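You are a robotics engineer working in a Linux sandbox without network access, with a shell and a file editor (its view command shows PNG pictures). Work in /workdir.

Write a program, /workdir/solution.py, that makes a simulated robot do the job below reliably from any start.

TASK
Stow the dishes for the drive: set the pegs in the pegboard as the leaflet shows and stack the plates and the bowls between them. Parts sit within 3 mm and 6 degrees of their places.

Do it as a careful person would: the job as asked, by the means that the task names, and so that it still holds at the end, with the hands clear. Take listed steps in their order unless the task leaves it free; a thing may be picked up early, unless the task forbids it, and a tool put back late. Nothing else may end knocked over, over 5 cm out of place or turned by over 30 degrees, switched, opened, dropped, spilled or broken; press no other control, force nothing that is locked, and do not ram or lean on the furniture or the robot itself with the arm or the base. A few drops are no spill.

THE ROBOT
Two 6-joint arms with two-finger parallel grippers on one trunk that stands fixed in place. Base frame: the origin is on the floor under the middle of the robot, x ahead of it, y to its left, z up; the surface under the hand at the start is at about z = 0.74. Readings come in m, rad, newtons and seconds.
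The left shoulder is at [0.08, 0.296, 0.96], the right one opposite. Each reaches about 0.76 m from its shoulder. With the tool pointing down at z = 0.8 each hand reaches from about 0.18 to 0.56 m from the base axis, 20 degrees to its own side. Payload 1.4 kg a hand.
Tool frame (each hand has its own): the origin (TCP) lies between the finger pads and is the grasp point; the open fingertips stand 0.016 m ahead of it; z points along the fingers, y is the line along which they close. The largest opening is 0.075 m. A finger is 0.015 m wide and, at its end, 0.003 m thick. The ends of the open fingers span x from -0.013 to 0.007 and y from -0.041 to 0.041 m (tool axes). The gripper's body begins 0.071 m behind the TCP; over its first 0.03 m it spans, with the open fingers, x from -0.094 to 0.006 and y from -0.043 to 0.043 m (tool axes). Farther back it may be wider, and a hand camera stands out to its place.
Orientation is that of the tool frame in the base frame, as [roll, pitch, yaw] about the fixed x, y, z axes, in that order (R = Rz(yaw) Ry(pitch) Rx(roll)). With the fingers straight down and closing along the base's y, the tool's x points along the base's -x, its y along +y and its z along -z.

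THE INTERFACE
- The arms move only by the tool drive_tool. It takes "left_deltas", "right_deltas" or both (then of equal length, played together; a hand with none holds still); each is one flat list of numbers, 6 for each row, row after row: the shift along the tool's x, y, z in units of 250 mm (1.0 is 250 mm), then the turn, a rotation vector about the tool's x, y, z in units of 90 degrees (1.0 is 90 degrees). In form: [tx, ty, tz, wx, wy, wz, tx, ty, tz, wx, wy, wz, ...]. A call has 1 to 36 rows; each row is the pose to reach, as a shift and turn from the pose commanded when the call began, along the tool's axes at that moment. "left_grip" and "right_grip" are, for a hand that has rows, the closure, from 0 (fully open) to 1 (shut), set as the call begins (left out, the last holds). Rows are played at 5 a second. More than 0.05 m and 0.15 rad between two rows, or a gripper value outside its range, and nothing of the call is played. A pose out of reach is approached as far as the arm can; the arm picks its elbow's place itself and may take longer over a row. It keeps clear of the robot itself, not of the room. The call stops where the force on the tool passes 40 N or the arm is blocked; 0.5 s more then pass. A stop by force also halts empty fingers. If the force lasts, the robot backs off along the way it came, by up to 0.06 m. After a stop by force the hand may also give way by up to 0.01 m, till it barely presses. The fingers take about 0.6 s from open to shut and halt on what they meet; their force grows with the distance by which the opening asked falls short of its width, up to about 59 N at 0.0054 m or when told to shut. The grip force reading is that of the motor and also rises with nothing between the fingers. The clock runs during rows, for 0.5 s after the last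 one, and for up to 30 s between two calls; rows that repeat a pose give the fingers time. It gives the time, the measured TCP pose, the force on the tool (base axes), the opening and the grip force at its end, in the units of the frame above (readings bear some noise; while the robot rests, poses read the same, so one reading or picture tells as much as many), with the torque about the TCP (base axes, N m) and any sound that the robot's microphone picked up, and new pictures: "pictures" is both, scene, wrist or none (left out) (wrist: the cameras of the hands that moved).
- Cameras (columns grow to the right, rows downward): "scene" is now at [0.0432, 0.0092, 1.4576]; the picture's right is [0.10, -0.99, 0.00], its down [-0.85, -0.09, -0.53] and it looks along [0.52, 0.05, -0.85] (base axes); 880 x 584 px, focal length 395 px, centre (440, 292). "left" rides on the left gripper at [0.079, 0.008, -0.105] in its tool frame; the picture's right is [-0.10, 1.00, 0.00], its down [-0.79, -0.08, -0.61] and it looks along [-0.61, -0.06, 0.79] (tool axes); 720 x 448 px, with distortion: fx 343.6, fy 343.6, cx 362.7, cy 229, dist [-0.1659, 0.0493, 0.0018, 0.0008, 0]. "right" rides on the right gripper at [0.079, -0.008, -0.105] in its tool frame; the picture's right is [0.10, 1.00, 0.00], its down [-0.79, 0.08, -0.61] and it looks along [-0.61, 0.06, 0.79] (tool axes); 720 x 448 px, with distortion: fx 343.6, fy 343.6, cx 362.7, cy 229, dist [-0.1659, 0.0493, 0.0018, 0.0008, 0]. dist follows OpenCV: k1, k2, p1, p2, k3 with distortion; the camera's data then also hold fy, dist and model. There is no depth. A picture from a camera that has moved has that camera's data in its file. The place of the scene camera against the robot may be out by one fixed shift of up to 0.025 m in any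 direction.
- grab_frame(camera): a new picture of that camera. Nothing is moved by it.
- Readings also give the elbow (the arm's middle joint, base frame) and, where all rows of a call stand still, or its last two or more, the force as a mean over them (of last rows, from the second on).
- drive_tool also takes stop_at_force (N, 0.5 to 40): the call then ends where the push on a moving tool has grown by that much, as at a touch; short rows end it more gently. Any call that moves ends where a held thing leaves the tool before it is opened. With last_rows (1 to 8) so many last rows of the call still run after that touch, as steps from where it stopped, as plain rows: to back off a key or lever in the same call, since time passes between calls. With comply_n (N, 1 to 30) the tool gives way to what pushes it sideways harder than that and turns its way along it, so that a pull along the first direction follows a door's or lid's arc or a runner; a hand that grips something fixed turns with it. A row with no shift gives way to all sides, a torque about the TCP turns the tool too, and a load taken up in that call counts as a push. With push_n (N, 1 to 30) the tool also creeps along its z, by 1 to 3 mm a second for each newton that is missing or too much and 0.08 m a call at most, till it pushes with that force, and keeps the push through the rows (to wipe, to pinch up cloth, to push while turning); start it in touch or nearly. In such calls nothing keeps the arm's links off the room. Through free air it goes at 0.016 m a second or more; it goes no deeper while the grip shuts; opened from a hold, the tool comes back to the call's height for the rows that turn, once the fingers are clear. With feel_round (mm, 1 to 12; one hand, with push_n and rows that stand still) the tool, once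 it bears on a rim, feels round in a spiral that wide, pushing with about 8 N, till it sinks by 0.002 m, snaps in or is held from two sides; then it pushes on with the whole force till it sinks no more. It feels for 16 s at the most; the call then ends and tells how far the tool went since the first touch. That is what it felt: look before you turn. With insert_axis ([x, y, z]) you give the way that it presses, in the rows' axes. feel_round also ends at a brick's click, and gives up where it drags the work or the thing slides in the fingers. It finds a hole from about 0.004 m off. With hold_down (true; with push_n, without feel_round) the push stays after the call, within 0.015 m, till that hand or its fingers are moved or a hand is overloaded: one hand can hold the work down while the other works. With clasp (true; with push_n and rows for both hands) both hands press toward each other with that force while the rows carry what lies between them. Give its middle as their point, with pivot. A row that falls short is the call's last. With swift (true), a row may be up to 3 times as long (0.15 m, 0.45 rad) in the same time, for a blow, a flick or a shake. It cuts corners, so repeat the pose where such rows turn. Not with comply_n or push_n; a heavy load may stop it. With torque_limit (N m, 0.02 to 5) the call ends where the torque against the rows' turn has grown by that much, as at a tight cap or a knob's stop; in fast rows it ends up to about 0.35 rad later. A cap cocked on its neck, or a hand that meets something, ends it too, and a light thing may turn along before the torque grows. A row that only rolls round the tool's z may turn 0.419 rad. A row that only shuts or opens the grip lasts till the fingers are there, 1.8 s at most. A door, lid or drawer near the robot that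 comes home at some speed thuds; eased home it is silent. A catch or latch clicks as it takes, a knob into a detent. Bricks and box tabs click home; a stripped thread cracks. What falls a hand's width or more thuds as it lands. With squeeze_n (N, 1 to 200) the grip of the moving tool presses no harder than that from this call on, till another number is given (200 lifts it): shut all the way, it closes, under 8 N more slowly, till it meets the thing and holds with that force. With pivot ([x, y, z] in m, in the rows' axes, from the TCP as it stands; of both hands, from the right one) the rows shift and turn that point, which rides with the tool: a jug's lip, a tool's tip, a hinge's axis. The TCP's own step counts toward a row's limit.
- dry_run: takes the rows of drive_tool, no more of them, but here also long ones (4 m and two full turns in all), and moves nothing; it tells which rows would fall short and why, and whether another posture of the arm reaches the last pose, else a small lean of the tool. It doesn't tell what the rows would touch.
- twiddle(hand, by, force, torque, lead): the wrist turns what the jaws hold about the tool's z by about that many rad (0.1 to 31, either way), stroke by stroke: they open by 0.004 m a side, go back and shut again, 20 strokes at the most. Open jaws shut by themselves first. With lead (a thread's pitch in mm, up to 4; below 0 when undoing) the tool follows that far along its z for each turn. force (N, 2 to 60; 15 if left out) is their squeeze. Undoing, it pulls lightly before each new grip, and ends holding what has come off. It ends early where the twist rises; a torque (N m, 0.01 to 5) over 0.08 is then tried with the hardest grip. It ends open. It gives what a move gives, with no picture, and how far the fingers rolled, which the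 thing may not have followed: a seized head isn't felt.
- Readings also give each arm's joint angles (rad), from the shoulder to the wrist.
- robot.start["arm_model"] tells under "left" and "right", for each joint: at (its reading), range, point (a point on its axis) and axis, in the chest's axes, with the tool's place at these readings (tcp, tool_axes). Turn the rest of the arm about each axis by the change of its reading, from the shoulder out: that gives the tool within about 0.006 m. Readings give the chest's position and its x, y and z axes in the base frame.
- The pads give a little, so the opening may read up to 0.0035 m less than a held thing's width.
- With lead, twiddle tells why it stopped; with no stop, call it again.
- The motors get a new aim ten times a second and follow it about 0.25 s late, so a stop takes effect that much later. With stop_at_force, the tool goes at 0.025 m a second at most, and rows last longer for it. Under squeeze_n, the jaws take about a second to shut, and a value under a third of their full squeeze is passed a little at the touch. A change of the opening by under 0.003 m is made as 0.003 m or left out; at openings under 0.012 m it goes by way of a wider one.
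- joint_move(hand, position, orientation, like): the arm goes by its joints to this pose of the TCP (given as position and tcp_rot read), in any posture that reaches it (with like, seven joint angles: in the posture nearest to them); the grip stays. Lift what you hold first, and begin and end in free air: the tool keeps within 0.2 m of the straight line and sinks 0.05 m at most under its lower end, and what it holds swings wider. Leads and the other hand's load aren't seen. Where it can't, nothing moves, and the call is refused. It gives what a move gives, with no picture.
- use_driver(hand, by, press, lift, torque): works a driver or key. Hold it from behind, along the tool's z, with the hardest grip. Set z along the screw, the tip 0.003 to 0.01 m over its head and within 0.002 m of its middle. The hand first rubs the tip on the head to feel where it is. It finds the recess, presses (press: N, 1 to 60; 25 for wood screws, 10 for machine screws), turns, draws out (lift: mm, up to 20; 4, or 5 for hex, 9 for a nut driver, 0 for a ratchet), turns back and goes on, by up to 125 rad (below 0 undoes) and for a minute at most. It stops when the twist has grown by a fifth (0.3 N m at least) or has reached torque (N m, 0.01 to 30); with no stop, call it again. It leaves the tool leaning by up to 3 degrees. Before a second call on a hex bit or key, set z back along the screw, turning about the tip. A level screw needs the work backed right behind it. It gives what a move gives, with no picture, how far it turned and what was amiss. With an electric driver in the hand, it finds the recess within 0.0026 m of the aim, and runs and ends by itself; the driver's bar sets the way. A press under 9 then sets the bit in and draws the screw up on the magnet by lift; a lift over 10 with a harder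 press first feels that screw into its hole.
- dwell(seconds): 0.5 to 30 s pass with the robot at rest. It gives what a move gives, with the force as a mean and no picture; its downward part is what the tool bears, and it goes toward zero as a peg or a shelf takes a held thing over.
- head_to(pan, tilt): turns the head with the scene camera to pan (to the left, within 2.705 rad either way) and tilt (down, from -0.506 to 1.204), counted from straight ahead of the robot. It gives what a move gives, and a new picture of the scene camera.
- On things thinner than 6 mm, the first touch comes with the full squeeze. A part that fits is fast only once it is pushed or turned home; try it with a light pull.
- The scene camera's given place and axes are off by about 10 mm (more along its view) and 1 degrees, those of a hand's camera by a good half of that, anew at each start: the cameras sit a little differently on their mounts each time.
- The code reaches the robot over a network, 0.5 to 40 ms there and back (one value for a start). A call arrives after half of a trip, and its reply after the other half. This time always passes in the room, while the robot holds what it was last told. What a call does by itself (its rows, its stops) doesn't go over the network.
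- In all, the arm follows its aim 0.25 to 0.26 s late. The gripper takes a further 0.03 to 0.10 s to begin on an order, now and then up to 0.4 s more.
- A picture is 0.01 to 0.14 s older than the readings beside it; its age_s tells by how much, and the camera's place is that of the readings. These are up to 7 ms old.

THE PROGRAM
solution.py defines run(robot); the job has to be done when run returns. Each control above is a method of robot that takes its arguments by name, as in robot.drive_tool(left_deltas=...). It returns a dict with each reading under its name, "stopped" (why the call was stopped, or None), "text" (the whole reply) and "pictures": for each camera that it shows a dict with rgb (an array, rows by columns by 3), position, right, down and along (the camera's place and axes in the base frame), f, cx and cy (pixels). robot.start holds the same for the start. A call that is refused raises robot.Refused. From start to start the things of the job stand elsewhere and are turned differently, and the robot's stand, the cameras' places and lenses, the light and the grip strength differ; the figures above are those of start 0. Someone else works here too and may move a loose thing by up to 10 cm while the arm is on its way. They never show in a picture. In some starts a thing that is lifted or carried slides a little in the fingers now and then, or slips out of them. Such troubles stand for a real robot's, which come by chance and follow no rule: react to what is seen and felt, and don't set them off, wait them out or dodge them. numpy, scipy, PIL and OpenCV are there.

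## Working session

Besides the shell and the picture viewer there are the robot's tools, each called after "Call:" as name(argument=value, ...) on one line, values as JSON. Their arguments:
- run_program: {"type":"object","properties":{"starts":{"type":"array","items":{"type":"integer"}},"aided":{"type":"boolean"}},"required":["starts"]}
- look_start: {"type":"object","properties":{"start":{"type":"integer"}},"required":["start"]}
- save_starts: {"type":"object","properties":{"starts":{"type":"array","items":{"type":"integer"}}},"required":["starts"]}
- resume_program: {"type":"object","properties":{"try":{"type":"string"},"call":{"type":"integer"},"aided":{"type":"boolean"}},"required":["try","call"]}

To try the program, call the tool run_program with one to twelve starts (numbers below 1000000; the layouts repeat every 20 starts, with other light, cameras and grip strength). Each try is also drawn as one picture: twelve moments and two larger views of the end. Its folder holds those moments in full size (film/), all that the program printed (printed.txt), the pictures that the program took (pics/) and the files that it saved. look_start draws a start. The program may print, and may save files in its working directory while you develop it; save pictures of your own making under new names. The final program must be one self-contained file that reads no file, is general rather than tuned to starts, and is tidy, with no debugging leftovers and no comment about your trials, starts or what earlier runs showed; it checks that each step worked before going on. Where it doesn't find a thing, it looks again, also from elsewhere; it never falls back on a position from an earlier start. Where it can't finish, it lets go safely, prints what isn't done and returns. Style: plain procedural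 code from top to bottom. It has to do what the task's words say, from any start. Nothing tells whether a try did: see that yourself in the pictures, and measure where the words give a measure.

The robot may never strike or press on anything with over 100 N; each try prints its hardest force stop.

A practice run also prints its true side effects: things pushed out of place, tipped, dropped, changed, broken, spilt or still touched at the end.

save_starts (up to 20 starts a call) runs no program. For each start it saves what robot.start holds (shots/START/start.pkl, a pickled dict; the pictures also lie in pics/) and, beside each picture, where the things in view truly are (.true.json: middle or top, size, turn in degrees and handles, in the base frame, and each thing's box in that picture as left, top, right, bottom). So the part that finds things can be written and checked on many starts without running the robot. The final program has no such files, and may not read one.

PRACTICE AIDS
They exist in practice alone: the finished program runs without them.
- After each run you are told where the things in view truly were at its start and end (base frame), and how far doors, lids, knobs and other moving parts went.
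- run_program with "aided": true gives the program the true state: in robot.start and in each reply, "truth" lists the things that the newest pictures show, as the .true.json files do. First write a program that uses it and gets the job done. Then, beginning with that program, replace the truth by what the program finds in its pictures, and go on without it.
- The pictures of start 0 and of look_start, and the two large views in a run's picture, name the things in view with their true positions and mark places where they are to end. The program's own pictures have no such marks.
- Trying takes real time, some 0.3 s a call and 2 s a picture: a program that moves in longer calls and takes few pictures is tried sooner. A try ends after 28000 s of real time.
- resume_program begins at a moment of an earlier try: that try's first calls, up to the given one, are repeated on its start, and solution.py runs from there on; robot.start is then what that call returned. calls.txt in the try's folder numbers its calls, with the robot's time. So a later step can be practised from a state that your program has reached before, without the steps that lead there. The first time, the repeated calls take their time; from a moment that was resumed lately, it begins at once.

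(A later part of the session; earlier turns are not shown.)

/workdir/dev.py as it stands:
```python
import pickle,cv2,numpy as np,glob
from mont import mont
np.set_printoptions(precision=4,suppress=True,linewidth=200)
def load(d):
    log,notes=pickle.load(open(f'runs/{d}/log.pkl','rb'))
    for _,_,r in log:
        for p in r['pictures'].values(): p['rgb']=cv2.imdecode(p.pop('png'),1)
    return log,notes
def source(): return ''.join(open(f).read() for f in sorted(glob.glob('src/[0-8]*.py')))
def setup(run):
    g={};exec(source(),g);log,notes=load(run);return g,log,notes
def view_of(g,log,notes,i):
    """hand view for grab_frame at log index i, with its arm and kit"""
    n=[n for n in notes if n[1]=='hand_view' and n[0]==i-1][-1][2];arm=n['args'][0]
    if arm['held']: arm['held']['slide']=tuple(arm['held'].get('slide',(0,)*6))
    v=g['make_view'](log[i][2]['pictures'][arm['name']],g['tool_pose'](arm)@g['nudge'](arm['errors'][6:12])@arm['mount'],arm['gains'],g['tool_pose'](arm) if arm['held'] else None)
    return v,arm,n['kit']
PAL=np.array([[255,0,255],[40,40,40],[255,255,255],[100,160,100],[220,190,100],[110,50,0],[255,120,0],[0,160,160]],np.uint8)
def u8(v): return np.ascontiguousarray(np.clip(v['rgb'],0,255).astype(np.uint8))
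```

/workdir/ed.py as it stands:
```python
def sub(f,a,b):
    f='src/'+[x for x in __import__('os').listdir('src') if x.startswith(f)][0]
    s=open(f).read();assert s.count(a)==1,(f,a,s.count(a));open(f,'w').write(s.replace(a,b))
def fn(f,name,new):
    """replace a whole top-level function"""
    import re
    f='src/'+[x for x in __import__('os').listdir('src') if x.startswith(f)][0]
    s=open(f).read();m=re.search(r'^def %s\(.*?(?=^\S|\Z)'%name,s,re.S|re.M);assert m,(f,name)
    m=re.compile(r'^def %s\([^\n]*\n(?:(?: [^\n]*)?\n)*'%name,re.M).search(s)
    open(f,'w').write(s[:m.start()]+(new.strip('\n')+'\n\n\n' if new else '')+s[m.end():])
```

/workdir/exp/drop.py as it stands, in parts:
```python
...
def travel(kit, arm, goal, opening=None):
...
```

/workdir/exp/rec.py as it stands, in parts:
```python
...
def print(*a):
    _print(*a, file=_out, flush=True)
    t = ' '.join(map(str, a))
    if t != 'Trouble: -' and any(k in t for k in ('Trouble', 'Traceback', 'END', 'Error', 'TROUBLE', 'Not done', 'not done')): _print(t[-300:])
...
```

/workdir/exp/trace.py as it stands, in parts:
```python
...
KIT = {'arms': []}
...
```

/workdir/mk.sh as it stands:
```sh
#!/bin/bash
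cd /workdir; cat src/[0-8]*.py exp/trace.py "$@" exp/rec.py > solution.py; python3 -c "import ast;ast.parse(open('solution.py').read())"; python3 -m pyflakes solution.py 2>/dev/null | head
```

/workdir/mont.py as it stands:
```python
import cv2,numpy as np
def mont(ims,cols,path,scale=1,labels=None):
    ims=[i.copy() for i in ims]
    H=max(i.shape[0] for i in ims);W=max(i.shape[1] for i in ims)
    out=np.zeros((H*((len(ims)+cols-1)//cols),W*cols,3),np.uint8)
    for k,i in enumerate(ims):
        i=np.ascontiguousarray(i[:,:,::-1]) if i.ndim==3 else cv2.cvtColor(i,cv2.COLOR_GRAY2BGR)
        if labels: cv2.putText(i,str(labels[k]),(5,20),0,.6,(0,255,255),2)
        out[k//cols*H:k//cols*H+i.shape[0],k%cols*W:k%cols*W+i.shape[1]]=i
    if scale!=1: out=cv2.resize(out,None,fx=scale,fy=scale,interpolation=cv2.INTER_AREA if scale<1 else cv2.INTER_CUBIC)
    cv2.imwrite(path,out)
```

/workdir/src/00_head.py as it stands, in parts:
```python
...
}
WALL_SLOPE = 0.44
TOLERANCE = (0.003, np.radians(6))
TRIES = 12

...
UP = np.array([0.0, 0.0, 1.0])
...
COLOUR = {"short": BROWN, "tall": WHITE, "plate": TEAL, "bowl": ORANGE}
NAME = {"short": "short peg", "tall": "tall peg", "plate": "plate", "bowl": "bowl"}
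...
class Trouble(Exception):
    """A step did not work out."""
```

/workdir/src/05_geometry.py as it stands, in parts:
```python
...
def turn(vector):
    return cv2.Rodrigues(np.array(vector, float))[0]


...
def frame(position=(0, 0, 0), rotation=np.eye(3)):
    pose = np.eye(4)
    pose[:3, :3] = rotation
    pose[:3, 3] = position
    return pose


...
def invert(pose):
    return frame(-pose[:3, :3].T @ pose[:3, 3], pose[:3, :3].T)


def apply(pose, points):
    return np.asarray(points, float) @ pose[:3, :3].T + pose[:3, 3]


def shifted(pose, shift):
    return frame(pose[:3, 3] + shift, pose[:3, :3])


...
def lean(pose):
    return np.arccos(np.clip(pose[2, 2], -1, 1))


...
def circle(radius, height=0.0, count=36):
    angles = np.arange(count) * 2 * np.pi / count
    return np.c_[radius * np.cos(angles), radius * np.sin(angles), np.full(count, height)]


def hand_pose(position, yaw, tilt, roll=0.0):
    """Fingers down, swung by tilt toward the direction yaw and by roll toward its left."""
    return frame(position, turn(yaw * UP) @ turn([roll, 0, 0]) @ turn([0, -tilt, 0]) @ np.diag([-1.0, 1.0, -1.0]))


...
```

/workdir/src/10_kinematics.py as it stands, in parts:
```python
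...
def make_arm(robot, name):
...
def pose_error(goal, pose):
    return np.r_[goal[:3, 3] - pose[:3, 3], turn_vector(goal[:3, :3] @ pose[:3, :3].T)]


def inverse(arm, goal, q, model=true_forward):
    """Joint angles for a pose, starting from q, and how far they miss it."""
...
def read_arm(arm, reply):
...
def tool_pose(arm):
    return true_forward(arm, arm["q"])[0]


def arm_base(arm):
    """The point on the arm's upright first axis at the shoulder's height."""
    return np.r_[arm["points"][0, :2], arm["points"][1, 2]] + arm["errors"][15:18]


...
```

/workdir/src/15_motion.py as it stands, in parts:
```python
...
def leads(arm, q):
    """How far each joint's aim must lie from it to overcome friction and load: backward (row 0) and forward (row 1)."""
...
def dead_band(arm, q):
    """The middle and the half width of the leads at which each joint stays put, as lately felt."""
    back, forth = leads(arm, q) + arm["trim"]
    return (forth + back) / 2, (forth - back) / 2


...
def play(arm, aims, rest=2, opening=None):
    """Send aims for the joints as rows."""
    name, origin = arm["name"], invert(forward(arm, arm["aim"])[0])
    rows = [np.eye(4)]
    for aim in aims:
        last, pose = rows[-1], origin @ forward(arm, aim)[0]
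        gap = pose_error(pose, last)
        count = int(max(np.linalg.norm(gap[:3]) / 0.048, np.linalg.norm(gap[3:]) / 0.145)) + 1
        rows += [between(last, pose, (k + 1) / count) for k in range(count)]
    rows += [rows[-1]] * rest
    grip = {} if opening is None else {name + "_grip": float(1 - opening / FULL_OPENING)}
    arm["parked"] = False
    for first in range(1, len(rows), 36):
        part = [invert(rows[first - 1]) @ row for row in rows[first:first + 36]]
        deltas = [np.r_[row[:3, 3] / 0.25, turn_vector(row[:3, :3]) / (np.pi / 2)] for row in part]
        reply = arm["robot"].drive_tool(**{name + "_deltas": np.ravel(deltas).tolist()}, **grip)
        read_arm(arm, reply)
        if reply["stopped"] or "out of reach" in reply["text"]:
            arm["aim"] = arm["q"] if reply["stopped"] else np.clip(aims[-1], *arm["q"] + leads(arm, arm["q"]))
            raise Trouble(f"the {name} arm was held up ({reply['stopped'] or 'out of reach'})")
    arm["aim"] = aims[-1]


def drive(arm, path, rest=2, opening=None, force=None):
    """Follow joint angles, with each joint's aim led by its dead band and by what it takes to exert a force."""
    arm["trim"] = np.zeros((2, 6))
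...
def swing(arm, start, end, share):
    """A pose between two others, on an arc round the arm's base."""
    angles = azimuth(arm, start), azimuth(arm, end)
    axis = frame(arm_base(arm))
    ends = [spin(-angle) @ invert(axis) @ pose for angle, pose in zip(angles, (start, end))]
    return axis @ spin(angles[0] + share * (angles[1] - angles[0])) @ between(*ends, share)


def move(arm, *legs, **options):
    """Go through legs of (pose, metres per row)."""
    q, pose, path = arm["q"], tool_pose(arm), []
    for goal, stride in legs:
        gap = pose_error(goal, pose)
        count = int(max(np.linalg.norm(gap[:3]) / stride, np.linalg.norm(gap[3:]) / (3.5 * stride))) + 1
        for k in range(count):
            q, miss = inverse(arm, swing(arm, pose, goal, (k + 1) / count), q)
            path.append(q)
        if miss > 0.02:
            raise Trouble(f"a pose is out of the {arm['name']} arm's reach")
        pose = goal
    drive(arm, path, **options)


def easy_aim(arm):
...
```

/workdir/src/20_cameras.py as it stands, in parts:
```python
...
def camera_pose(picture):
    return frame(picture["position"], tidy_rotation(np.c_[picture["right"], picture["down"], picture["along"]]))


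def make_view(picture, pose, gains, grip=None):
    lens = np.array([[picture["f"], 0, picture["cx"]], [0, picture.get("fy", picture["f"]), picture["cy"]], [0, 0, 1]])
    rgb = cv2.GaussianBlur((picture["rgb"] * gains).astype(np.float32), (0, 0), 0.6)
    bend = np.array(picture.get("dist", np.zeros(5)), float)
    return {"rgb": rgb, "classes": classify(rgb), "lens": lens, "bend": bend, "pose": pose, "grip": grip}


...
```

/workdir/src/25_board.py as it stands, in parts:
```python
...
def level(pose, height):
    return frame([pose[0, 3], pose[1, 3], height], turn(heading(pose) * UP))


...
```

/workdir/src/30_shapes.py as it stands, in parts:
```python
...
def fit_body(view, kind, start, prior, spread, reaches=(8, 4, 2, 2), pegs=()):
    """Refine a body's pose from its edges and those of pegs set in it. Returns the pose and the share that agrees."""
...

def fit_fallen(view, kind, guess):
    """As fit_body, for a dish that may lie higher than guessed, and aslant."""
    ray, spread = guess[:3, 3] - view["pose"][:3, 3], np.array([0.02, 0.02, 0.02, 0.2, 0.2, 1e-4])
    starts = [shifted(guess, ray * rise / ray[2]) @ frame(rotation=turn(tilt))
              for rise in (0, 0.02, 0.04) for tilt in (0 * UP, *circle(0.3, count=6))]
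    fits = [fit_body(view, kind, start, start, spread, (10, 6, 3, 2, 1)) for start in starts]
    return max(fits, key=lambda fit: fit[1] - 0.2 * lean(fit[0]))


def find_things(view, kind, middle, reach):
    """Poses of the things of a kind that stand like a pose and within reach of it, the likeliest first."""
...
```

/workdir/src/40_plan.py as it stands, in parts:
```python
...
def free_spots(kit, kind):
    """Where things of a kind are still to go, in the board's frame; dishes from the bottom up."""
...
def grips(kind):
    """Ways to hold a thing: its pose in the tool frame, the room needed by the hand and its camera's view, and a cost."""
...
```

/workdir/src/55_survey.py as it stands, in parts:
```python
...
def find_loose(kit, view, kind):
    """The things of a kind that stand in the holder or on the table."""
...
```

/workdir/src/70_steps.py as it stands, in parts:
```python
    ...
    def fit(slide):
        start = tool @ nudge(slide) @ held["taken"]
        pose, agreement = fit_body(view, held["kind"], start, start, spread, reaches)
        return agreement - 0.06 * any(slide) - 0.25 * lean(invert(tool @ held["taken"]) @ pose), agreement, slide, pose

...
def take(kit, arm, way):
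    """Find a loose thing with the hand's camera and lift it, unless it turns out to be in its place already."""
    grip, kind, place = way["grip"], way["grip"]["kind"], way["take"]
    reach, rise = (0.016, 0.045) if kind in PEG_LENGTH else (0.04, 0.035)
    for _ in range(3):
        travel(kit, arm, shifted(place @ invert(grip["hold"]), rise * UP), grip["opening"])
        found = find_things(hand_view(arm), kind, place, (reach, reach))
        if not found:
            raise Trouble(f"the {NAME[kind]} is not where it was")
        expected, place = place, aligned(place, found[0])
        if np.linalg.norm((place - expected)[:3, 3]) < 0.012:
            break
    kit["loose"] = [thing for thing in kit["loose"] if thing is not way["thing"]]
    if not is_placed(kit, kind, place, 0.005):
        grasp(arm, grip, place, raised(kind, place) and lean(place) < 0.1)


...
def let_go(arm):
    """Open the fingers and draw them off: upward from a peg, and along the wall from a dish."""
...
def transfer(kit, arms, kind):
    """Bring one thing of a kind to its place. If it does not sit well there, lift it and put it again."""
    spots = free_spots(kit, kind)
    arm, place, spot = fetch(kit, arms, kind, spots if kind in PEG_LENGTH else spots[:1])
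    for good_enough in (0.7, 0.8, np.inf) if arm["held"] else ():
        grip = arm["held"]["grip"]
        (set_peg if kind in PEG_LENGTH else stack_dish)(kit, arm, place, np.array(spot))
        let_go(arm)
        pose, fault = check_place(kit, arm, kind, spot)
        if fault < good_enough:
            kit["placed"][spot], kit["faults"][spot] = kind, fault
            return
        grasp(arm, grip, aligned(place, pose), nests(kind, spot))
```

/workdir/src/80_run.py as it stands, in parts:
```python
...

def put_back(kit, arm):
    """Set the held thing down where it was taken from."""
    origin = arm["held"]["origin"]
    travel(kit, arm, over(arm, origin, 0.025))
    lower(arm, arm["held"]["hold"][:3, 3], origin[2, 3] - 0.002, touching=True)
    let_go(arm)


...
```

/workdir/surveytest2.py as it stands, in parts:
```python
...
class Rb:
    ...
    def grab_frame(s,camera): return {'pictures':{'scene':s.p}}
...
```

View /workdir/tmp/a.png

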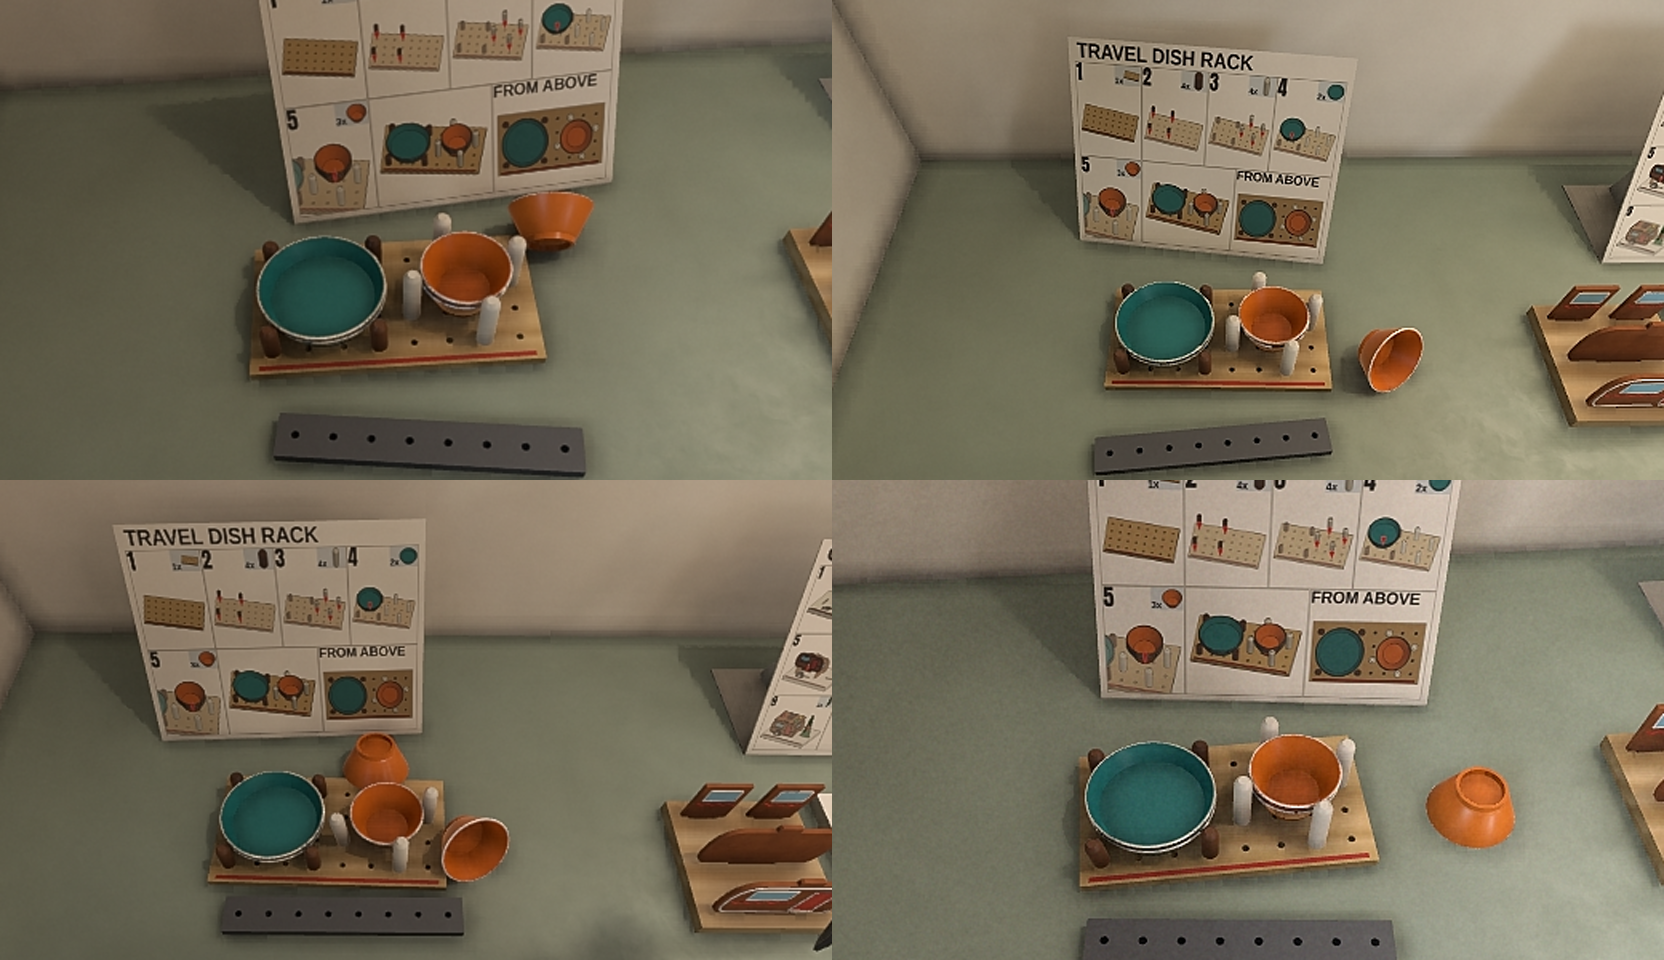

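```bash
cd /workdir && cat > tmp/pk.py <<'E'
from dev import *
g,log,notes=setup('026_start14');globals().update(g)
k=[k for i,t,k in notes if t=='draw_back' and i==685][0];arm=k['arms'][1]
print(arm['q'],tool_pose(arm)[:3,3])
pose=tool_pose(arm);q=arm['q']
goal = hand_pose(arm_base(arm) * [1, 1, 0] + [0.12, 0.094 * arm["side"], 1.0], 0.65 * arm["side"], 0)
for goal,stride in ((shifted(pose, np.clip(0.92 - pose[2, 3], 0, 0.08) * UP), 0.02), (goal, 0.04)):
    gap = pose_error(goal, pose)
    count = int(max(np.linalg.norm(gap[:3]) / stride, np.linalg.norm(gap[3:]) / (3.5 * stride))) + 1
    for k in range(count):
        q, miss = inverse(arm, swing(arm, pose, goal, (k + 1) / count), q);print(q,round(miss,4))
    pose=goal
E
PYTHONPATH=.:$PYTHONPATH python3 tmp/pk.py
```

```text
[ 0.8014  1.1727  0.7559  0.7397  1.9927 -0.2077] [0.5009 0.0566 0.8177]
[ 0.8014  1.1586  0.7039  0.8057  1.9927 -0.2077] 0.0
[ 0.8014  1.1555  0.6306  0.882   1.9927 -0.2077] 0.0
[ 0.8014  1.1715  0.5197  0.977   1.9927 -0.2077] 0.0
[ 0.8014  1.2124  0.45    1.1014  1.9927 -0.2079] 0.0384
[ 0.7105  0.9954  0.7337  0.9797  1.9699 -0.18  ] 0.0
[ 0.6192  0.8588  0.9406  0.9486  1.9459 -0.1541] 0.0
[ 0.5273  0.7458  1.0965  0.944   1.9209 -0.1299] 0.0
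[ 0.4349  0.6443  1.2255  0.9536  1.8949 -0.1076] 0.0
[ 0.3417  0.5496  1.3373  0.9726  1.868  -0.0871] 0.0
[ 0.2479  0.4595  1.4359  0.9992  1.8403 -0.0686] 0.0
[ 0.1532  0.3725  1.5243  1.0321  1.8119 -0.052 ] 0.0
[ 0.0575  0.2876  1.6043  1.0706  1.7829 -0.0376] 0.0
[-0.0393  0.2042  1.6769  1.1143  1.7535 -0.0254] 0.0
[-0.1375  0.1217  1.7429  1.1632  1.7237 -0.0157] 0.0
[-0.2374  0.0399  1.8028  1.2172  1.6936 -0.0087] 0.0
[-0.3395 -0.0413  1.8568  1.2763  1.6634 -0.0049] 0.0
[-0.4442 -0.1221  1.9052  1.3407  1.6334 -0.0047] 0.0
[-0.5524 -0.2024  1.9479  1.4105  1.6037 -0.0089] 0.0
[-0.6653 -0.282   1.985   1.4858  1.5748 -0.0189] 0.0
```

```bash
cd /workdir && cat > tmp/urge.py <<'E'
import sys,glob
from dev import *
g={};exec(source(),g);globals().update(g)
allv=[]
for d in sorted(glob.glob('runs/025_start*'))+sorted(glob.glob('runs/021_start*')):
    log,notes=pickle.load(open(d+'/log.pkl','rb'));v=[]
    for i,t,k in notes:
        if t in('hand_view','let_go'):
            arm=k['args'][0]
            if not arm['held']: continue
            arm['trim']=arm['trim']*0
            m,b=dead_band(arm,arm['q']);v.append(np.abs(arm['aim']-arm['q']-m)/b)
    v=np.array(v);print(d[5:],len(v),np.percentile(v,90,axis=0).round(1),v.max(0).round(1))
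E
PYTHONPATH=.:$PYTHONPATH python3 tmp/urge.py
```

```text
025_start10 130 [1.5 1.2 1.4 1.5 1.3 1. ] [7.8 1.6 2.6 6.2 3.3 2.4]
025_start19 86 [1.3 1.3 1.2 1.5 1.1 0.9] [2.4 1.6 2.  1.7 1.5 1.3]
025_start26 86 [0.9 1.4 1.  1.5 1.3 1. ] [3.  1.6 1.7 2.8 1.7 1.3]
025_start27 89 [1.1 1.3 1.1 1.7 1.4 1. ] [1.7 1.9 1.6 4.  5.5 1.1]
025_start28 102 [1.5 1.2 1.1 1.6 1.3 1. ] [2.5 1.5 1.5 4.9 2.  1.2]
025_start30 102 [1.5 1.2 1.2 1.6 1.4 1. ] [7.3 1.4 2.7 6.  3.4 2.2]
025_start34 83 [0.9 1.3 1.2 1.5 1.1 0.8] [2.4 1.7 2.  3.  1.5 1.1]
025_start35 94 [1.3 1.3 1.2 1.4 1.4 0.9] [2.  1.8 1.5 1.8 2.1 1.4]
025_start36 164 [0.8 1.3 0.8 5.  3.  0.9] [2.7 3.  1.7 6.9 7.1 1.3]
025_start37 89 [1.2 1.4 1.1 1.6 1.2 0.9] [2.2 2.2 1.4 2.1 2.3 1.2]
025_start38 109 [1.2 1.7 1.2 1.7 1.1 0.8] [2.5 3.3 2.  2.8 4.  1.2]
025_start50 94 [2.1 1.2 1.4 1.5 1.2 1.1] [6.9 1.5 2.7 6.4 3.1 2.1]
021_start11 83 [1.4 1.3 1.2 1.3 1.2 1. ] [2.6 1.5 1.6 1.6 1.3 1.2]
021_start12 93 [1.4 1.2 1.  1.4 1.3 0.9] [2.4 2.3 2.  1.8 1.9 1.3]
021_start18 83 [1.4 1.4 1.1 1.8 1.1 0.9] [2.5 1.7 2.4 2.1 1.2 1.2]
021_start20 87 [1.4 1.3 1.  1.4 1.  1. ] [2.3 1.7 2.  2.6 1.3 1.3]
021_start21 88 [1.2 1.3 1.3 1.4 1.1 0.8] [2.6 1.7 1.7 2.2 1.5 1.2]
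021_start22 101 [1.  1.4 1.  1.5 1.1 0.9] [2.8 1.7 1.8 2.5 2.4 1.2]
021_start23 93 [1.  1.3 1.4 1.6 1.3 1. ] [2.4 1.4 1.8 1.9 1.5 1.3]
021_start33 115 [1.2 1.4 1.1 1.6 1.1 1. ] [2.9 1.7 1.8 2.6 1.4 1.5]
021_start39 83 [1.5 1.3 1.  1.5 1.2 0.9] [2.4 1.4 1.8 1.8 1.4 1.1]
021_start4 81 [1.6 1.3 1.4 1.4 1.3 1.2] [2.7 1.5 2.2 1.7 1.5 1.4]
021_start5 99 [1.5 1.3 1.3 1.4 1.3 1. ] [2.8 1.7 1.7 2.5 1.6 1.3]
021_start9 87 [1.1 1.3 1.2 1.4 1.2 0.9] [2.3 1.5 1.7 2.2 1.5 1.3]
```

```bash
cd /workdir && rm -rf old/src_v6 && cp -r src old/src_v6 && cat ed.py && cat > tmp/x.py <<'E'
from ed import *
sub('15','''        if reply["stopped"] or "out of reach" in reply["text"]:
            arm["aim"] = arm["q"] if reply["stopped"] else np.clip(aims[-1], *arm["q"] + leads(arm, arm["q"]))
            raise Trouble(f"the {name} arm was held up ({reply['stopped'] or 'out of reach'})")
''','''        if reply["stopped"] or "out of reach" in reply["text"]:
            arm["aim"] = arm["q"]
            if not reply["stopped"]:
                # Only a stop resets the aim by itself, so the present pose is commanded outright.
                arm["robot"].joint_move(hand=name, position=reply[name + "_position"],
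                                        orientation=reply[name + "_tcp_rot"], like=reply[name + "_joint angles"])
            raise Trouble(f"the {name} arm was held up ({reply['stopped'] or 'out of reach'})")
''')
sub('15','''        if miss > 0.02:
            raise Trouble(f"a pose is out of the {arm['name']} arm's reach")
        pose = goal
''','''        pose = goal
    if miss > 0.02:
        raise Trouble(f"a pose is out of the {arm['name']} arm's reach")
''')
sub('70','''    for good_enough in (0.7, 0.8, np.inf) if arm["held"] else ():
''','''    if not arm["held"]:
        return
    for good_enough in (0.7, 0.8, np.inf):
''')
sub('70','shifted(place @ invert(grip["hold"]), rise * UP)','place @ frame(rise * UP) @ invert(grip["hold"])')
fn('80','put_back','''def put_back(kit, arm):
    """Set the held thing down where it was taken from."""
    pose = arm["held"]["origin"] @ invert(arm["held"]["taken"])
    travel(kit, arm, shifted(pose, 0.025 * UP))
    move(arm, (pose, 0.005))
    let_go(arm)
''')
fn('80','run','''def attempt(step, *arguments):
    """Run a step and tell whether it went through."""
    try:
        step(*arguments)
    except Exception as trouble:
        print(f"{type(trouble).__name__}: {trouble}")
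        return False
    return True


def run(robot):
    arms = [make_arm(robot, "left"), make_arm(robot, "right")]
    kit = {"robot": robot, "scene_fix": np.eye(4), "gains": np.ones(3), "ready": False, "loose": [], "placed": {}, "faults": {}}
    for _ in range(TRIES):
        if attempt(work, kit, arms):
            break
        for arm in arms:
            if not arm["parked"]:
                arm["failed"].append(tool_pose(arm))
    for arm in arms:
        if arm["held"]:
            attempt(put_back, kit, arm)
        attempt(park, kit, arm)
    for kind in COLOUR:
        if free_spots(kit, kind):
            print(f"Not done: {len(free_spots(kit, kind))} x {NAME[kind]} not placed")
    for spot, kind in kit["placed"].items():
        if kit["faults"][spot] > 1:
            print(f"Not done: a {NAME[kind]} does not sit well")
''')
fn('30','fit_fallen','''def fit_fallen(view, kind, guess):
    """As fit_body, for a dish that may lie higher than guessed, aslant or on its side."""
    ray, spread = guess[:3, 3] - view["pose"][:3, 3], np.array([0.02, 0.02, 0.02, 0.2, 0.2, 1e-4])
    starts = [shifted(guess, ray * rise / ray[2]) @ frame(rotation=turn(tilt))
              for rise in (0, 0.02, 0.04) for tilt in (0 * UP, *circle(0.3, count=6))]
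    if kind == "bowl":
        starts += [guess @ frame(rotation=turn(tilt)) @ frame(0.01 * UP) for tilt in circle(np.pi / 2 - WALL_SLOPE, count=16)]
    fits = [fit_body(view, kind, start, start, spread, (10, 6, 3, 2, 1)) for start in starts]
    return max(fits, key=lambda fit: fit[1] - 0.2 * lean(fit[0]))
''')
E
PYTHONPATH=.:$PYTHONPATH python3 tmp/x.py; cat > tmp/side.py <<'E'
import sys
from dev import *
for run in sys.argv[1:]:
    g,log,notes=setup(run);globals().update(g)
    kit=[k for i,t,k in notes if t=='survey'][-1]['kit']
    idx=[i for i,(n,kw,r) in enumerate(log) if n=='grab_frame' and kw['camera']=='scene']
    seen=set()
    for i in idx:
        r=log[i][2];T=[t for t in r['truth'] if 'bowl' in t['name'] and t['tilt']>40]
        key=(str([np.round(t['centre'],2) for t in T]),str(np.round(r['pictures']['scene']['along'],1)))
        if not T or key in seen: continue
        seen.add(key)
        p=r['pictures']['scene'];v=make_view(p,camera_pose(p)@kit['scene_fix'],kit['gains'])
        f=find_loose(kit,v,'bowl')
        print(run,i,[(np.round(t['centre'],3),t['tilt']) for t in T],'->',[(np.round(apply(t['pose'],[0,0,-.024]),3),round(np.degrees(lean(t['pose']))),round(np.degrees(np.arctan2(*t['pose'][1::-1,2])))) for t in f])
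E
PYTHONPATH=.:$PYTHONPATH python3 tmp/side.py 026_start9 026_start13 026_start1 026_start3 | cut -c1-260 | sed 's/array//g'
```

```text
def sub(f,a,b):
    f='src/'+[x for x in __import__('os').listdir('src') if x.startswith(f)][0]
    s=open(f).read();assert s.count(a)==1,(f,a,s.count(a));open(f,'w').write(s.replace(a,b))
def fn(f,name,new):
    """replace a whole top-level function"""
    import re
    f='src/'+[x for x in __import__('os').listdir('src') if x.startswith(f)][0]
    s=open(f).read();m=re.search(r'^def %s\(.*?(?=^\S|\Z)'%name,s,re.S|re.M);assert m,(f,name)
    m=re.compile(r'^def %s\([^\n]*\n(?:(?: [^\n]*)?\n)*'%name,re.M).search(s)
    open(f,'w').write(s[:m.start()]+(new.strip('\n')+'\n\n\n' if new else '')+s[m.end():])
<function run at 0x7f574c321620> 431 [(([ 0.473, -0.272,  0.776]), 65)] -> [(([ 0.542, -0.259,  0.764]), 0, 122), (([ 0.433, -0.293,  0.78 ]), 66, 77)]
<function run at 0x7f5747ea2b60> 421 [(([0.446, 0.001, 0.79 ]), 65)] -> [(([ 0.385, -0.328,  0.764]), 0, -95), (([ 0.55 , -0.204,  0.764]), 0, -177)]
<function run at 0x7f5747ea2b60> 423 [(([0.446, 0.001, 0.79 ]), 65)] -> [(([ 0.55 , -0.203,  0.764]), 0, 119), (([ 0.384, -0.326,  0.764]), 0, -121)]
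<function run at 0x7f5747ea2b60> 425 [(([0.446, 0.001, 0.79 ]), 65)] -> [(([ 0.388, -0.33 ,  0.764]), 0, -107), (([ 0.554, -0.207,  0.764]), 0, 149)]
<function run at 0x7f5747ea2b60> 427 [(([0.446, 0.001, 0.79 ]), 65)] -> [(([ 0.39 , -0.329,  0.764]), 0, -130), (([ 0.556, -0.205,  0.764]), 0, 113)]
<function run at 0x7f5747ea2b60> 558 [(([ 0.455, -0.035,  0.79 ]), 65)] -> [(([ 0.55 , -0.204,  0.764]), 0, 159)]
<function run at 0x7f5747ea2b60> 560 [(([ 0.455, -0.035,  0.79 ]), 65)] -> [(([ 0.55 , -0.203,  0.764]), 0, 111), (([ 0.455, -0.047,  0.788]), 78, 61)]
<function run at 0x7f5747ea2b60> 562 [(([ 0.455, -0.035,  0.79 ]), 65)] -> [(([ 0.554, -0.207,  0.764]), 0, 177)]
<function run at 0x7f5747ea2b60> 564 [(([ 0.455, -0.035,  0.79 ]), 65)] -> [(([ 0.556, -0.205,  0.764]), 0, 106)]
<function run at 0x7f5747ea2b60> 644 [(([0.584, 0.012, 0.773]), 169), (([ 0.435, -0.12 ,  0.776]), 65)] -> [(([ 0.406, -0.136,  0.773]), 37, 74), (([ 0.532, -0.006,  0.769]), 66, 54)]
<function run at 0x7f5747ea2b60> 646 [(([0.584, 0.012, 0.773]), 169), (([ 0.435, -0.12 ,  0.776]), 65)] -> [(([ 0.405, -0.135,  0.773]), 41, 72)]
<function run at 0x7f5747ea2b60> 648 [(([0.584, 0.012, 0.773]), 169), (([ 0.435, -0.12 ,  0.776]), 65)] -> [(([ 0.409, -0.138,  0.772]), 33, 74), (([ 0.544, -0.014,  0.772]), 66, 55)]
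<function run at 0x7f5747ea2b60> 650 [(([0.584, 0.012, 0.773]), 169), (([ 0.435, -0.12 ,  0.776]), 65)] -> [(([ 0.41 , -0.136,  0.773]), 39, 69)]
<function run at 0x7f5747ea2b60> 840 [(([0.584, 0.012, 0.773]), 169), (([ 0.434, -0.119,  0.776]), 65)] -> [(([ 0.406, -0.134,  0.769]), 34, 75)]
<function run at 0x7f5747ea2b60> 842 [(([0.584, 0.012, 0.773]), 169), (([ 0.434, -0.119,  0.776]), 65)] -> [(([ 0.406, -0.133,  0.769]), 39, 72)]
<function run at 0x7f5747ea2b60> 844 [(([0.584, 0.012, 0.773]), 169), (([ 0.434, -0.119,  0.776]), 65)] -> [(([ 0.41 , -0.136,  0.768]), 31, 74)]
<function run at 0x7f5747ea2b60> 846 [(([0.584, 0.012, 0.773]), 169), (([ 0.434, -0.119,  0.776]), 65)] -> [(([ 0.409, -0.134,  0.77 ]), 37, 67), (([ 0.545, -0.013,  0.774]), 68, 55)]
<function run at 0x7f574980a520> 435 [(([ 0.632, -0.226,  0.776]), 65)] -> [(([ 0.365, -0.332,  0.764]), 0, 129), (([ 0.567, -0.433,  0.764]), 0, 165)]
<function run at 0x7f574980a520> 437 [(([ 0.632, -0.226,  0.776]), 65)] -> [(([ 0.572, -0.437,  0.764]), 0, 150), (([ 0.37 , -0.336,  0.764]), 0, -170), (([ 0.658, -0.236,  0.796]), 64, -115)]
<function run at 0x7f574980a520> 439 [(([ 0.632, -0.226,  0.776]), 65)] -> [(([ 0.363, -0.327,  0.764]), 0, -131), (([ 0.565, -0.427,  0.764]), 0, 177), (([ 0.649, -0.226,  0.801]), 70, -116)]
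<function run at 0x7f574980a520> 441 [(([ 0.632, -0.226,  0.776]), 65)] -> [(([ 0.368, -0.332,  0.763]), 0, -54), (([ 0.569, -0.432,  0.764]), 0, -121), (([ 0.632, -0.241,  0.786]), 48, -9)]
<function run at 0x7f574980a520> 498 [(([ 0.632, -0.226,  0.776]), 65)] -> [(([ 0.466, -0.315,  0.764]), 0, -61)]
<function run at 0x7f574704ca40> 397 [(([ 0.529, -0.336,  0.764]), 180)] -> [(([ 0.359, -0.31 ,  0.764]), 0, 175), (([ 0.497, -0.423,  0.764]), 0, -144)]
<function run at 0x7f574704ca40> 399 [(([ 0.529, -0.336,  0.764]), 180)] -> [(([ 0.363, -0.311,  0.764]), 0, -92), (([ 0.5  , -0.424,  0.763]), 0, -98)]
<function run at 0x7f574704ca40> 401 [(([ 0.529, -0.336,  0.764]), 180)] -> [(([ 0.359, -0.306,  0.764]), 0, -149), (([ 0.497, -0.42 ,  0.764]), 0, -127)]
<function run at 0x7f574704ca40> 403 [(([ 0.529, -0.336,  0.764]), 180)] -> [(([ 0.364, -0.307,  0.763]), 0, -76), (([ 0.501, -0.42 ,  0.763]), 0, -102)]
<function run at 0x7f574704ca40> 462 [(([ 0.529, -0.336,  0.764]), 180)] -> [(([ 0.464, -0.23 ,  0.771]), 24, -89)]
```

```bash
cd /workdir && cat > tmp/x.py <<'E'
from ed import *
fn('30','fit_fallen','''def fit_fallen(view, kind, guess):
    """As fit_body, for a dish that may lie higher than guessed, aslant or on its side."""
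    ray, spread = guess[:3, 3] - view["pose"][:3, 3], np.array([0.02, 0.02, 0.02, 0.2, 0.2, 1e-4])
    starts = [shifted(guess, ray * rise / ray[2]) @ frame(rotation=turn(tilt))
              for rise in (0, 0.02, 0.04) for tilt in (0 * UP, *circle(0.3, count=6))]
    if kind == "bowl":
        starts += [level(guess, guess[2, 3]) @ frame(rotation=turn(tilt)) for tilt in circle(ON_SIDE, count=16)]
    fits = [fit_body(view, kind, start, start, spread, (10, 6, 3, 2, 1)) for start in starts]
    return max(fits, key=lambda fit: fit[1] - 0.2 * min(lean(fit[0]), 0.2 + abs(lean(fit[0]) - ON_SIDE)))
''')
sub('00','WALL_SLOPE = 0.44\n','WALL_SLOPE = 0.44\nON_SIDE = np.pi / 2 - WALL_SLOPE\n')
E
PYTHONPATH=.:$PYTHONPATH python3 tmp/x.py; sed -i 's/for run in/for rn in/; s/setup(run)/setup(rn)/; s/print(run,/print(rn[4:],/' tmp/side.py; PYTHONPATH=.:$PYTHONPATH python3 tmp/side.py 026_start9 026_start13 026_start1  | cut -c1-260 | sed 's/array//g'; python3 - <<'E'
import pickle
for s,i in ((9,431),(1,435),(14,439)):
    log,notes=pickle.load(open(f'/workdir/runs/026_start{s}/log.pkl','rb'))
    print(s,[(k,n[0]) for k,n in enumerate([n for n in notes if n[1]=='draw_back'])][:8])
E
```

```text
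start9 431 [(([ 0.473, -0.272,  0.776]), 65)] -> [(([ 0.542, -0.259,  0.764]), 0, 122), (([ 0.436, -0.294,  0.776]), 66, 75)]
start13 421 [(([0.446, 0.001, 0.79 ]), 65)] -> [(([ 0.385, -0.328,  0.764]), 0, -95), (([ 0.55 , -0.204,  0.764]), 0, -177)]
start13 423 [(([0.446, 0.001, 0.79 ]), 65)] -> [(([ 0.55 , -0.203,  0.764]), 0, 119), (([ 0.384, -0.326,  0.764]), 0, -121)]
start13 425 [(([0.446, 0.001, 0.79 ]), 65)] -> [(([ 0.388, -0.33 ,  0.764]), 0, -107), (([ 0.554, -0.207,  0.764]), 0, 149)]
start13 427 [(([0.446, 0.001, 0.79 ]), 65)] -> [(([ 0.39 , -0.329,  0.764]), 0, -130), (([ 0.556, -0.205,  0.764]), 0, 113)]
start13 558 [(([ 0.455, -0.035,  0.79 ]), 65)] -> [(([ 0.55 , -0.204,  0.764]), 0, 159)]
start13 560 [(([ 0.455, -0.035,  0.79 ]), 65)] -> [(([ 0.55 , -0.203,  0.764]), 0, 111)]
start13 562 [(([ 0.455, -0.035,  0.79 ]), 65)] -> [(([ 0.554, -0.207,  0.764]), 0, 177)]
start13 564 [(([ 0.455, -0.035,  0.79 ]), 65)] -> [(([ 0.556, -0.205,  0.764]), 0, 106)]
start13 644 [(([0.584, 0.012, 0.773]), 169), (([ 0.435, -0.12 ,  0.776]), 65)] -> [(([ 0.43 , -0.116,  0.776]), 65, -157)]
start13 646 [(([0.584, 0.012, 0.773]), 169), (([ 0.435, -0.12 ,  0.776]), 65)] -> [(([ 0.43 , -0.115,  0.777]), 65, -158)]
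start13 648 [(([0.584, 0.012, 0.773]), 169), (([ 0.435, -0.12 ,  0.776]), 65)] -> [(([ 0.433, -0.119,  0.777]), 65, -158), (([ 0.544, -0.014,  0.773]), 65, 56)]
start13 650 [(([0.584, 0.012, 0.773]), 169), (([ 0.435, -0.12 ,  0.776]), 65)] -> [(([ 0.434, -0.116,  0.779]), 65, -157)]
start13 840 [(([0.584, 0.012, 0.773]), 169), (([ 0.434, -0.119,  0.776]), 65)] -> [(([ 0.429, -0.114,  0.777]), 66, -158), (([ 0.536, -0.011,  0.772]), 66, 54)]
start13 842 [(([0.584, 0.012, 0.773]), 169), (([ 0.434, -0.119,  0.776]), 65)] -> [(([ 0.428, -0.113,  0.777]), 65, -158), (([ 0.54 , -0.015,  0.776]), 70, 54)]
start13 844 [(([0.584, 0.012, 0.773]), 169), (([ 0.434, -0.119,  0.776]), 65)] -> [(([ 0.431, -0.116,  0.778]), 65, -157), (([ 0.543, -0.015,  0.773]), 65, 56)]
start13 846 [(([0.584, 0.012, 0.773]), 169), (([ 0.434, -0.119,  0.776]), 65)] -> [(([ 0.433, -0.115,  0.779]), 65, -159), (([ 0.546, -0.015,  0.774]), 68, 55)]
start1 435 [(([ 0.632, -0.226,  0.776]), 65)] -> [(([ 0.365, -0.332,  0.764]), 0, 129), (([ 0.567, -0.433,  0.764]), 0, 165), (([ 0.654, -0.232,  0.797]), 66, -115)]
start1 437 [(([ 0.632, -0.226,  0.776]), 65)] -> [(([ 0.572, -0.437,  0.764]), 0, 150), (([ 0.37 , -0.336,  0.764]), 0, -170), (([ 0.661, -0.238,  0.793]), 65, -116)]
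start1 439 [(([ 0.632, -0.226,  0.776]), 65)] -> [(([ 0.363, -0.327,  0.764]), 0, -131), (([ 0.565, -0.427,  0.764]), 0, 177), (([ 0.65 , -0.227,  0.799]), 69, -115)]
start1 441 [(([ 0.632, -0.226,  0.776]), 65)] -> [(([ 0.368, -0.332,  0.763]), 0, -54), (([ 0.569, -0.432,  0.764]), 0, -121), (([ 0.655, -0.233,  0.796]), 68, -117)]
start1 498 [(([ 0.632, -0.226,  0.776]), 65)] -> [(([ 0.466, -0.315,  0.764]), 0, -61), (([ 0.654, -0.232,  0.798]), 67, -116)]
9 [(0, 0), (1, 275), (2, 326), (3, 378), (4, 427), (5, 463), (6, 468), (7, 473)]
1 [(0, 0), (1, 304), (2, 352), (3, 367), (4, 431), (5, 488), (6, 534), (7, 545)]
14 [(0, 0), (1, 278), (2, 337), (3, 389), (4, 439), (5, 442), (6, 511), (7, 566)]
```

```bash
cd /workdir && cat > resm.py <<'E'
# usage: resm.py RUN:tag:N[:body] ... -> exp/resume.py choosing the state by the clock
import sys,base64,pickle
S=[]
for a in sys.argv[1:]:
    run,tag,n,*body=a.split(':')
    log,notes=pickle.load(open(f'runs/{run}/log.pkl','rb'));d=[x for x in notes if x[1]==tag][int(n)]
    t=[r['time_s'] for _,_,r in log[:d[0]+1] if 'time_s' in r][-1]
    S.append((t,d[2],body[0] if body else 'go_on(kit, arms)'));print(run,'call',d[0],log[d[0]][0],t)
open('exp/resume.py','w').write('''
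STATES = __import__("pickle").loads(__import__("base64").b64decode(%r))
def go_on(kit, arms):
    for _ in range(5):
        if attempt(work, kit, arms): break
        for arm in arms:
            if not arm["parked"]: arm["failed"].append(tool_pose(arm))
    for arm in arms:
        if arm["held"]: attempt(put_back, kit, arm)
        attempt(park, kit, arm)
    kit['robot'].grab_frame(camera='scene')
def main(robot):
    _, STATE, body = min(STATES, key=lambda s: abs(s[0] - robot.start['time_s']))
    kit, arms = STATE['kit'], STATE['arms']; kit['robot'] = robot
    for arm in arms: arm['robot'] = robot; read_arm(arm, robot.start) if arm['name'] + '_position' in robot.start else None
    for arm in arms:
        if arm['held']: arm['held'].update(balls=[g for g in grips(arm['held']['kind']) if np.allclose(g['hold'], arm['held']['grip']['hold'])][0]['balls']); arm['held']['grip']['balls'] = arm['held']['balls']
    KIT.update(kit=kit, arms=arms)
    exec(body, globals(), dict(kit=kit, arms=arms, robot=robot))
'''%(base64.b64encode(pickle.dumps(S))))
E
python3 resm.py 026_start9:draw_back:4 "026_start14:draw_back:4:a=arms[1];r=robot.start;a['aim']=a['q'];robot.joint_move(hand='right',position=r['right_position'],orientation=r['right_tcp_rot'],like=r['right_joint angles']);print('END',r['right_position'],REC.last['right_position'],REC.last['text'][-300:]);go_on(kit,arms)" && ./mk.sh exp/resume.py; sed -n 425,429p runs/026_start9/calls.txt; sed -n 438,440p runs/026_start14/calls.txt
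```

```text
026_start9 call 427 drive_tool 602.4
026_start14 call 439 drive_tool 609.8
425 597.7 s drive_tool
426 600.9 s drive_tool
427 602.4 s drive_tool
428 603.3 s drive_tool
429 604.6 s drive_tool
438 608.1 s drive_tool
439 609.8 s drive_tool
440 610.7 s drive_tool
```

Call:
resume_program(try="026_start14", call=439, aided=true)

```text
start 14: the program ran to its end; ended at 610 s after 0 calls; force stops 0; side effects: none; picture: runs/027_start14/film.png
truly, at the start (base frame, m): dish pegboard middle [0.568, 0.118, 0.747], turned -91.0 degrees; short peg middle [0.358, 0.25, 0.771], turned -83.0 degrees; short peg middle [0.368, 0.171, 0.771], turned -83.0 degrees; short peg middle [0.373, 0.131, 0.771], turned -83.0 degrees; short peg middle [0.387, 0.012, 0.771], turned -83.0 degrees; tall peg middle [0.363, 0.21, 0.786], turned -83.0 degrees; tall peg middle [0.377, 0.091, 0.786], turned -83.0 degrees; tall peg middle [0.382, 0.051, 0.786], turned -83.0 degrees; tall peg middle [0.392, -0.028, 0.786], turned -83.0 degrees; camping plate middle [0.422, 0.456, 0.755], turned -105.0 degrees; camping plate middle [0.6, 0.395, 0.755], turned -90.0 degrees; camping bowl middle [0.393, -0.126, 0.764], turned -84.0 degrees; camping bowl middle [0.46, -0.272, 0.764], turned 144.0 degrees; camping bowl middle [0.648, -0.14, 0.764], turned -118.0 degrees; peg holder middle [0.375, 0.111, 0.748], turned -83.0 degrees
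truly, at the end (base frame, m): dish pegboard middle [0.568, 0.118, 0.747], turned -92.0 degrees; short peg middle [0.629, 0.136, 0.769], turned -67.0 degrees; short peg middle [0.512, 0.26, 0.769], turned -47.0 degrees; short peg middle [0.632, 0.256, 0.769], turned -40.0 degrees; short peg middle [0.509, 0.14, 0.769], turned -58.0 degrees; tall peg middle [0.506, 0.02, 0.784], turned -94.0 degrees; tall peg middle [0.626, 0.056, 0.784], turned -65.0 degrees; tall peg middle [0.548, 0.099, 0.784], turned -63.0 degrees; tall peg middle [0.585, -0.023, 0.784], turned -65.0 degrees; camping plate middle [0.571, 0.197, 0.778], turned -171.0 degrees; camping plate middle [0.571, 0.197, 0.769], turned -120.0 degrees; camping bowl middle [0.566, 0.038, 0.778], turned -93.0 degrees; camping bowl middle [0.46, -0.272, 0.764], turned 144.0 degrees; camping bowl middle [0.565, 0.037, 0.788], turned -88.0 degrees; peg holder middle [0.375, 0.111, 0.748], turned -83.0 degrees; leaflet middle [0.799, 0.164, 0.873], turned -86.0 degrees
'],REC.last['text'][-300
                                                                                                                                                                                                                                               ^
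SyntaxError: '[' was never closed

END t=0 real=0
```

Call:
resume_program(try="026_start9", call=427, aided=true)

```text
start 9: the program ran to its end; ended at 808 s after 152 calls; force stops 0; side effects: none; picture: runs/028_start9/film.png
truly, at the start (base frame, m): dish pegboard middle [0.518, -0.025, 0.747], turned -91.0 degrees; short peg middle [0.327, 0.125, 0.771], turned -85.0 degrees; short peg middle [0.334, 0.045, 0.771], turned -85.0 degrees; short peg middle [0.337, 0.005, 0.771], turned -85.0 degrees; short peg middle [0.347, -0.114, 0.771], turned -85.0 degrees; tall peg middle [0.33, 0.085, 0.786], turned -85.0 degrees; tall peg middle [0.34, -0.035, 0.786], turned -85.0 degrees; tall peg middle [0.343, -0.075, 0.786], turned -85.0 degrees; tall peg middle [0.35, -0.154, 0.786], turned -85.0 degrees; camping plate middle [0.351, 0.278, 0.755], turned -91.0 degrees; camping plate middle [0.552, 0.272, 0.755], turned -113.0 degrees; camping bowl middle [0.404, -0.267, 0.764], turned -80.0 degrees; camping bowl middle [0.44, -0.422, 0.764], turned -120.0 degrees; camping bowl middle [0.543, -0.267, 0.764], turned -90.0 degrees; peg holder middle [0.339, -0.015, 0.748], turned -85.0 degrees
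truly, at the end (base frame, m): dish pegboard middle [0.518, -0.025, 0.747], turned -91.0 degrees; short peg middle [0.582, 0.113, 0.769], turned -64.0 degrees; short peg middle [0.461, 0.116, 0.769], turned -76.0 degrees; short peg middle [0.578, -0.006, 0.769], turned -69.0 degrees; short peg middle [0.459, -0.004, 0.769], turned -51.0 degrees; tall peg middle [0.498, -0.045, 0.784], turned -115.0 degrees; tall peg middle [0.456, -0.124, 0.784], turned -105.0 degrees; tall peg middle [0.577, -0.086, 0.784], turned -96.0 degrees; tall peg middle [0.535, -0.165, 0.784], turned -100.0 degrees; camping plate middle [0.522, 0.055, 0.778], turned -154.0 degrees; camping plate middle [0.521, 0.054, 0.769], turned -157.0 degrees; camping bowl middle [0.516, -0.106, 0.778], turned -91.0 degrees; camping bowl middle [0.516, -0.105, 0.798], turned -73.0 degrees; camping bowl middle [0.517, -0.104, 0.788], turned -77.0 degrees; door side cookie middle [0.39, -0.615, 0.801], turned -90.0 degrees; window side cookie middle [0.465, -0.615, 0.801], turned 90.0 degrees
Trouble: the bowl is not where it was
Trouble: the bowl is not where it was
END t=808 real=343
```

```bash
cd /workdir && grep -v find_board runs/028_start9/trace.txt | grep -v "settle\|sight\|track" | cut -c1-200 | head -70; sed -i "s/a.split(':')/a.split(':',3)/" resm.py; python3 resm.py "026_start14:draw_back:4:a=arms[1];r=robot.start;a['aim']=a['q'];robot.joint_move(hand='right',position=r['right_position'],orientation=r['right_tcp_rot'],like=r['right_joint angles']);print('END',r['right_position'],REC.last['right_position']);go_on(kit,arms)" && ./mk.sh exp/resume.py
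```

```text
0 draw_back 
2    set_fingers (34.1, 0.0)
4    find_things 5
4    find_things 7
4    find_things 1
4    find_things 3
4    survey [('b', [542.5, -258.7, 787.9], 0.0), ('b', [440.4, -272.6, 787.5], 65.8)]
4 transfer ======== bowl t=609 real=9
4    plan ('right', 1.8, [542.5, -258.7, 787.9], [501.6, -95.5, 811.8], -9.0)
7    find_things [([-0.1, 1.3, -0.5], 0.3)]
11    set_fingers (2.2, 53.1)
47 let_go [502.5, -94.4, 816.9]
49    set_fingers (34.1, 0.0)
51    CHECK [-0.1, 0.5, 0.3] [-0.3, -0.1] 0.85
51    check_place fault 0.21
51 transfer ======== bowl t=665 real=110
51    plan ('left', 2.3, [440.4, -272.6, 787.5], [501.6, -95.5, 821.8], -9.0)
55    find_things []
Trouble: the bowl is not where it was
55 draw_back 
57    find_things 4
57    find_things 7
57    find_things 1
57    find_things 2
57    survey [('b', [431.0, -255.5, 786.7], 55.4)]
57 transfer ======== bowl t=687 real=136
57    plan ('left', 2.9, [431.0, -255.5, 786.7], [501.6, -95.5, 821.8], 0.0)
60    find_things []
Trouble: the bowl is not where it was
60 draw_back 
62    find_things 3
62    find_things 6
62    find_things 1
62    find_things 2
62    survey [('b', [427.9, -258.0, 786.8], 64.7)]
62 transfer ======== bowl t=706 real=157
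62    plan ('right', 1.7, [427.9, -258.0, 786.8], [501.6, -95.5, 821.8], -9.0)
65    find_things [([-0.2, 1.4, -2.7], 64.8)]
70    set_fingers (2.2, 52.7)
146 let_go [501.3, -94.7, 826.1]
148    set_fingers (34.1, 0.0)
150    CHECK [-0.4, -0.4, 0.2] [-0.2, -0.1] 0.9
150    check_place fault 0.10
END t=808 real=343
026_start14 call 439 drive_tool 609.8
```

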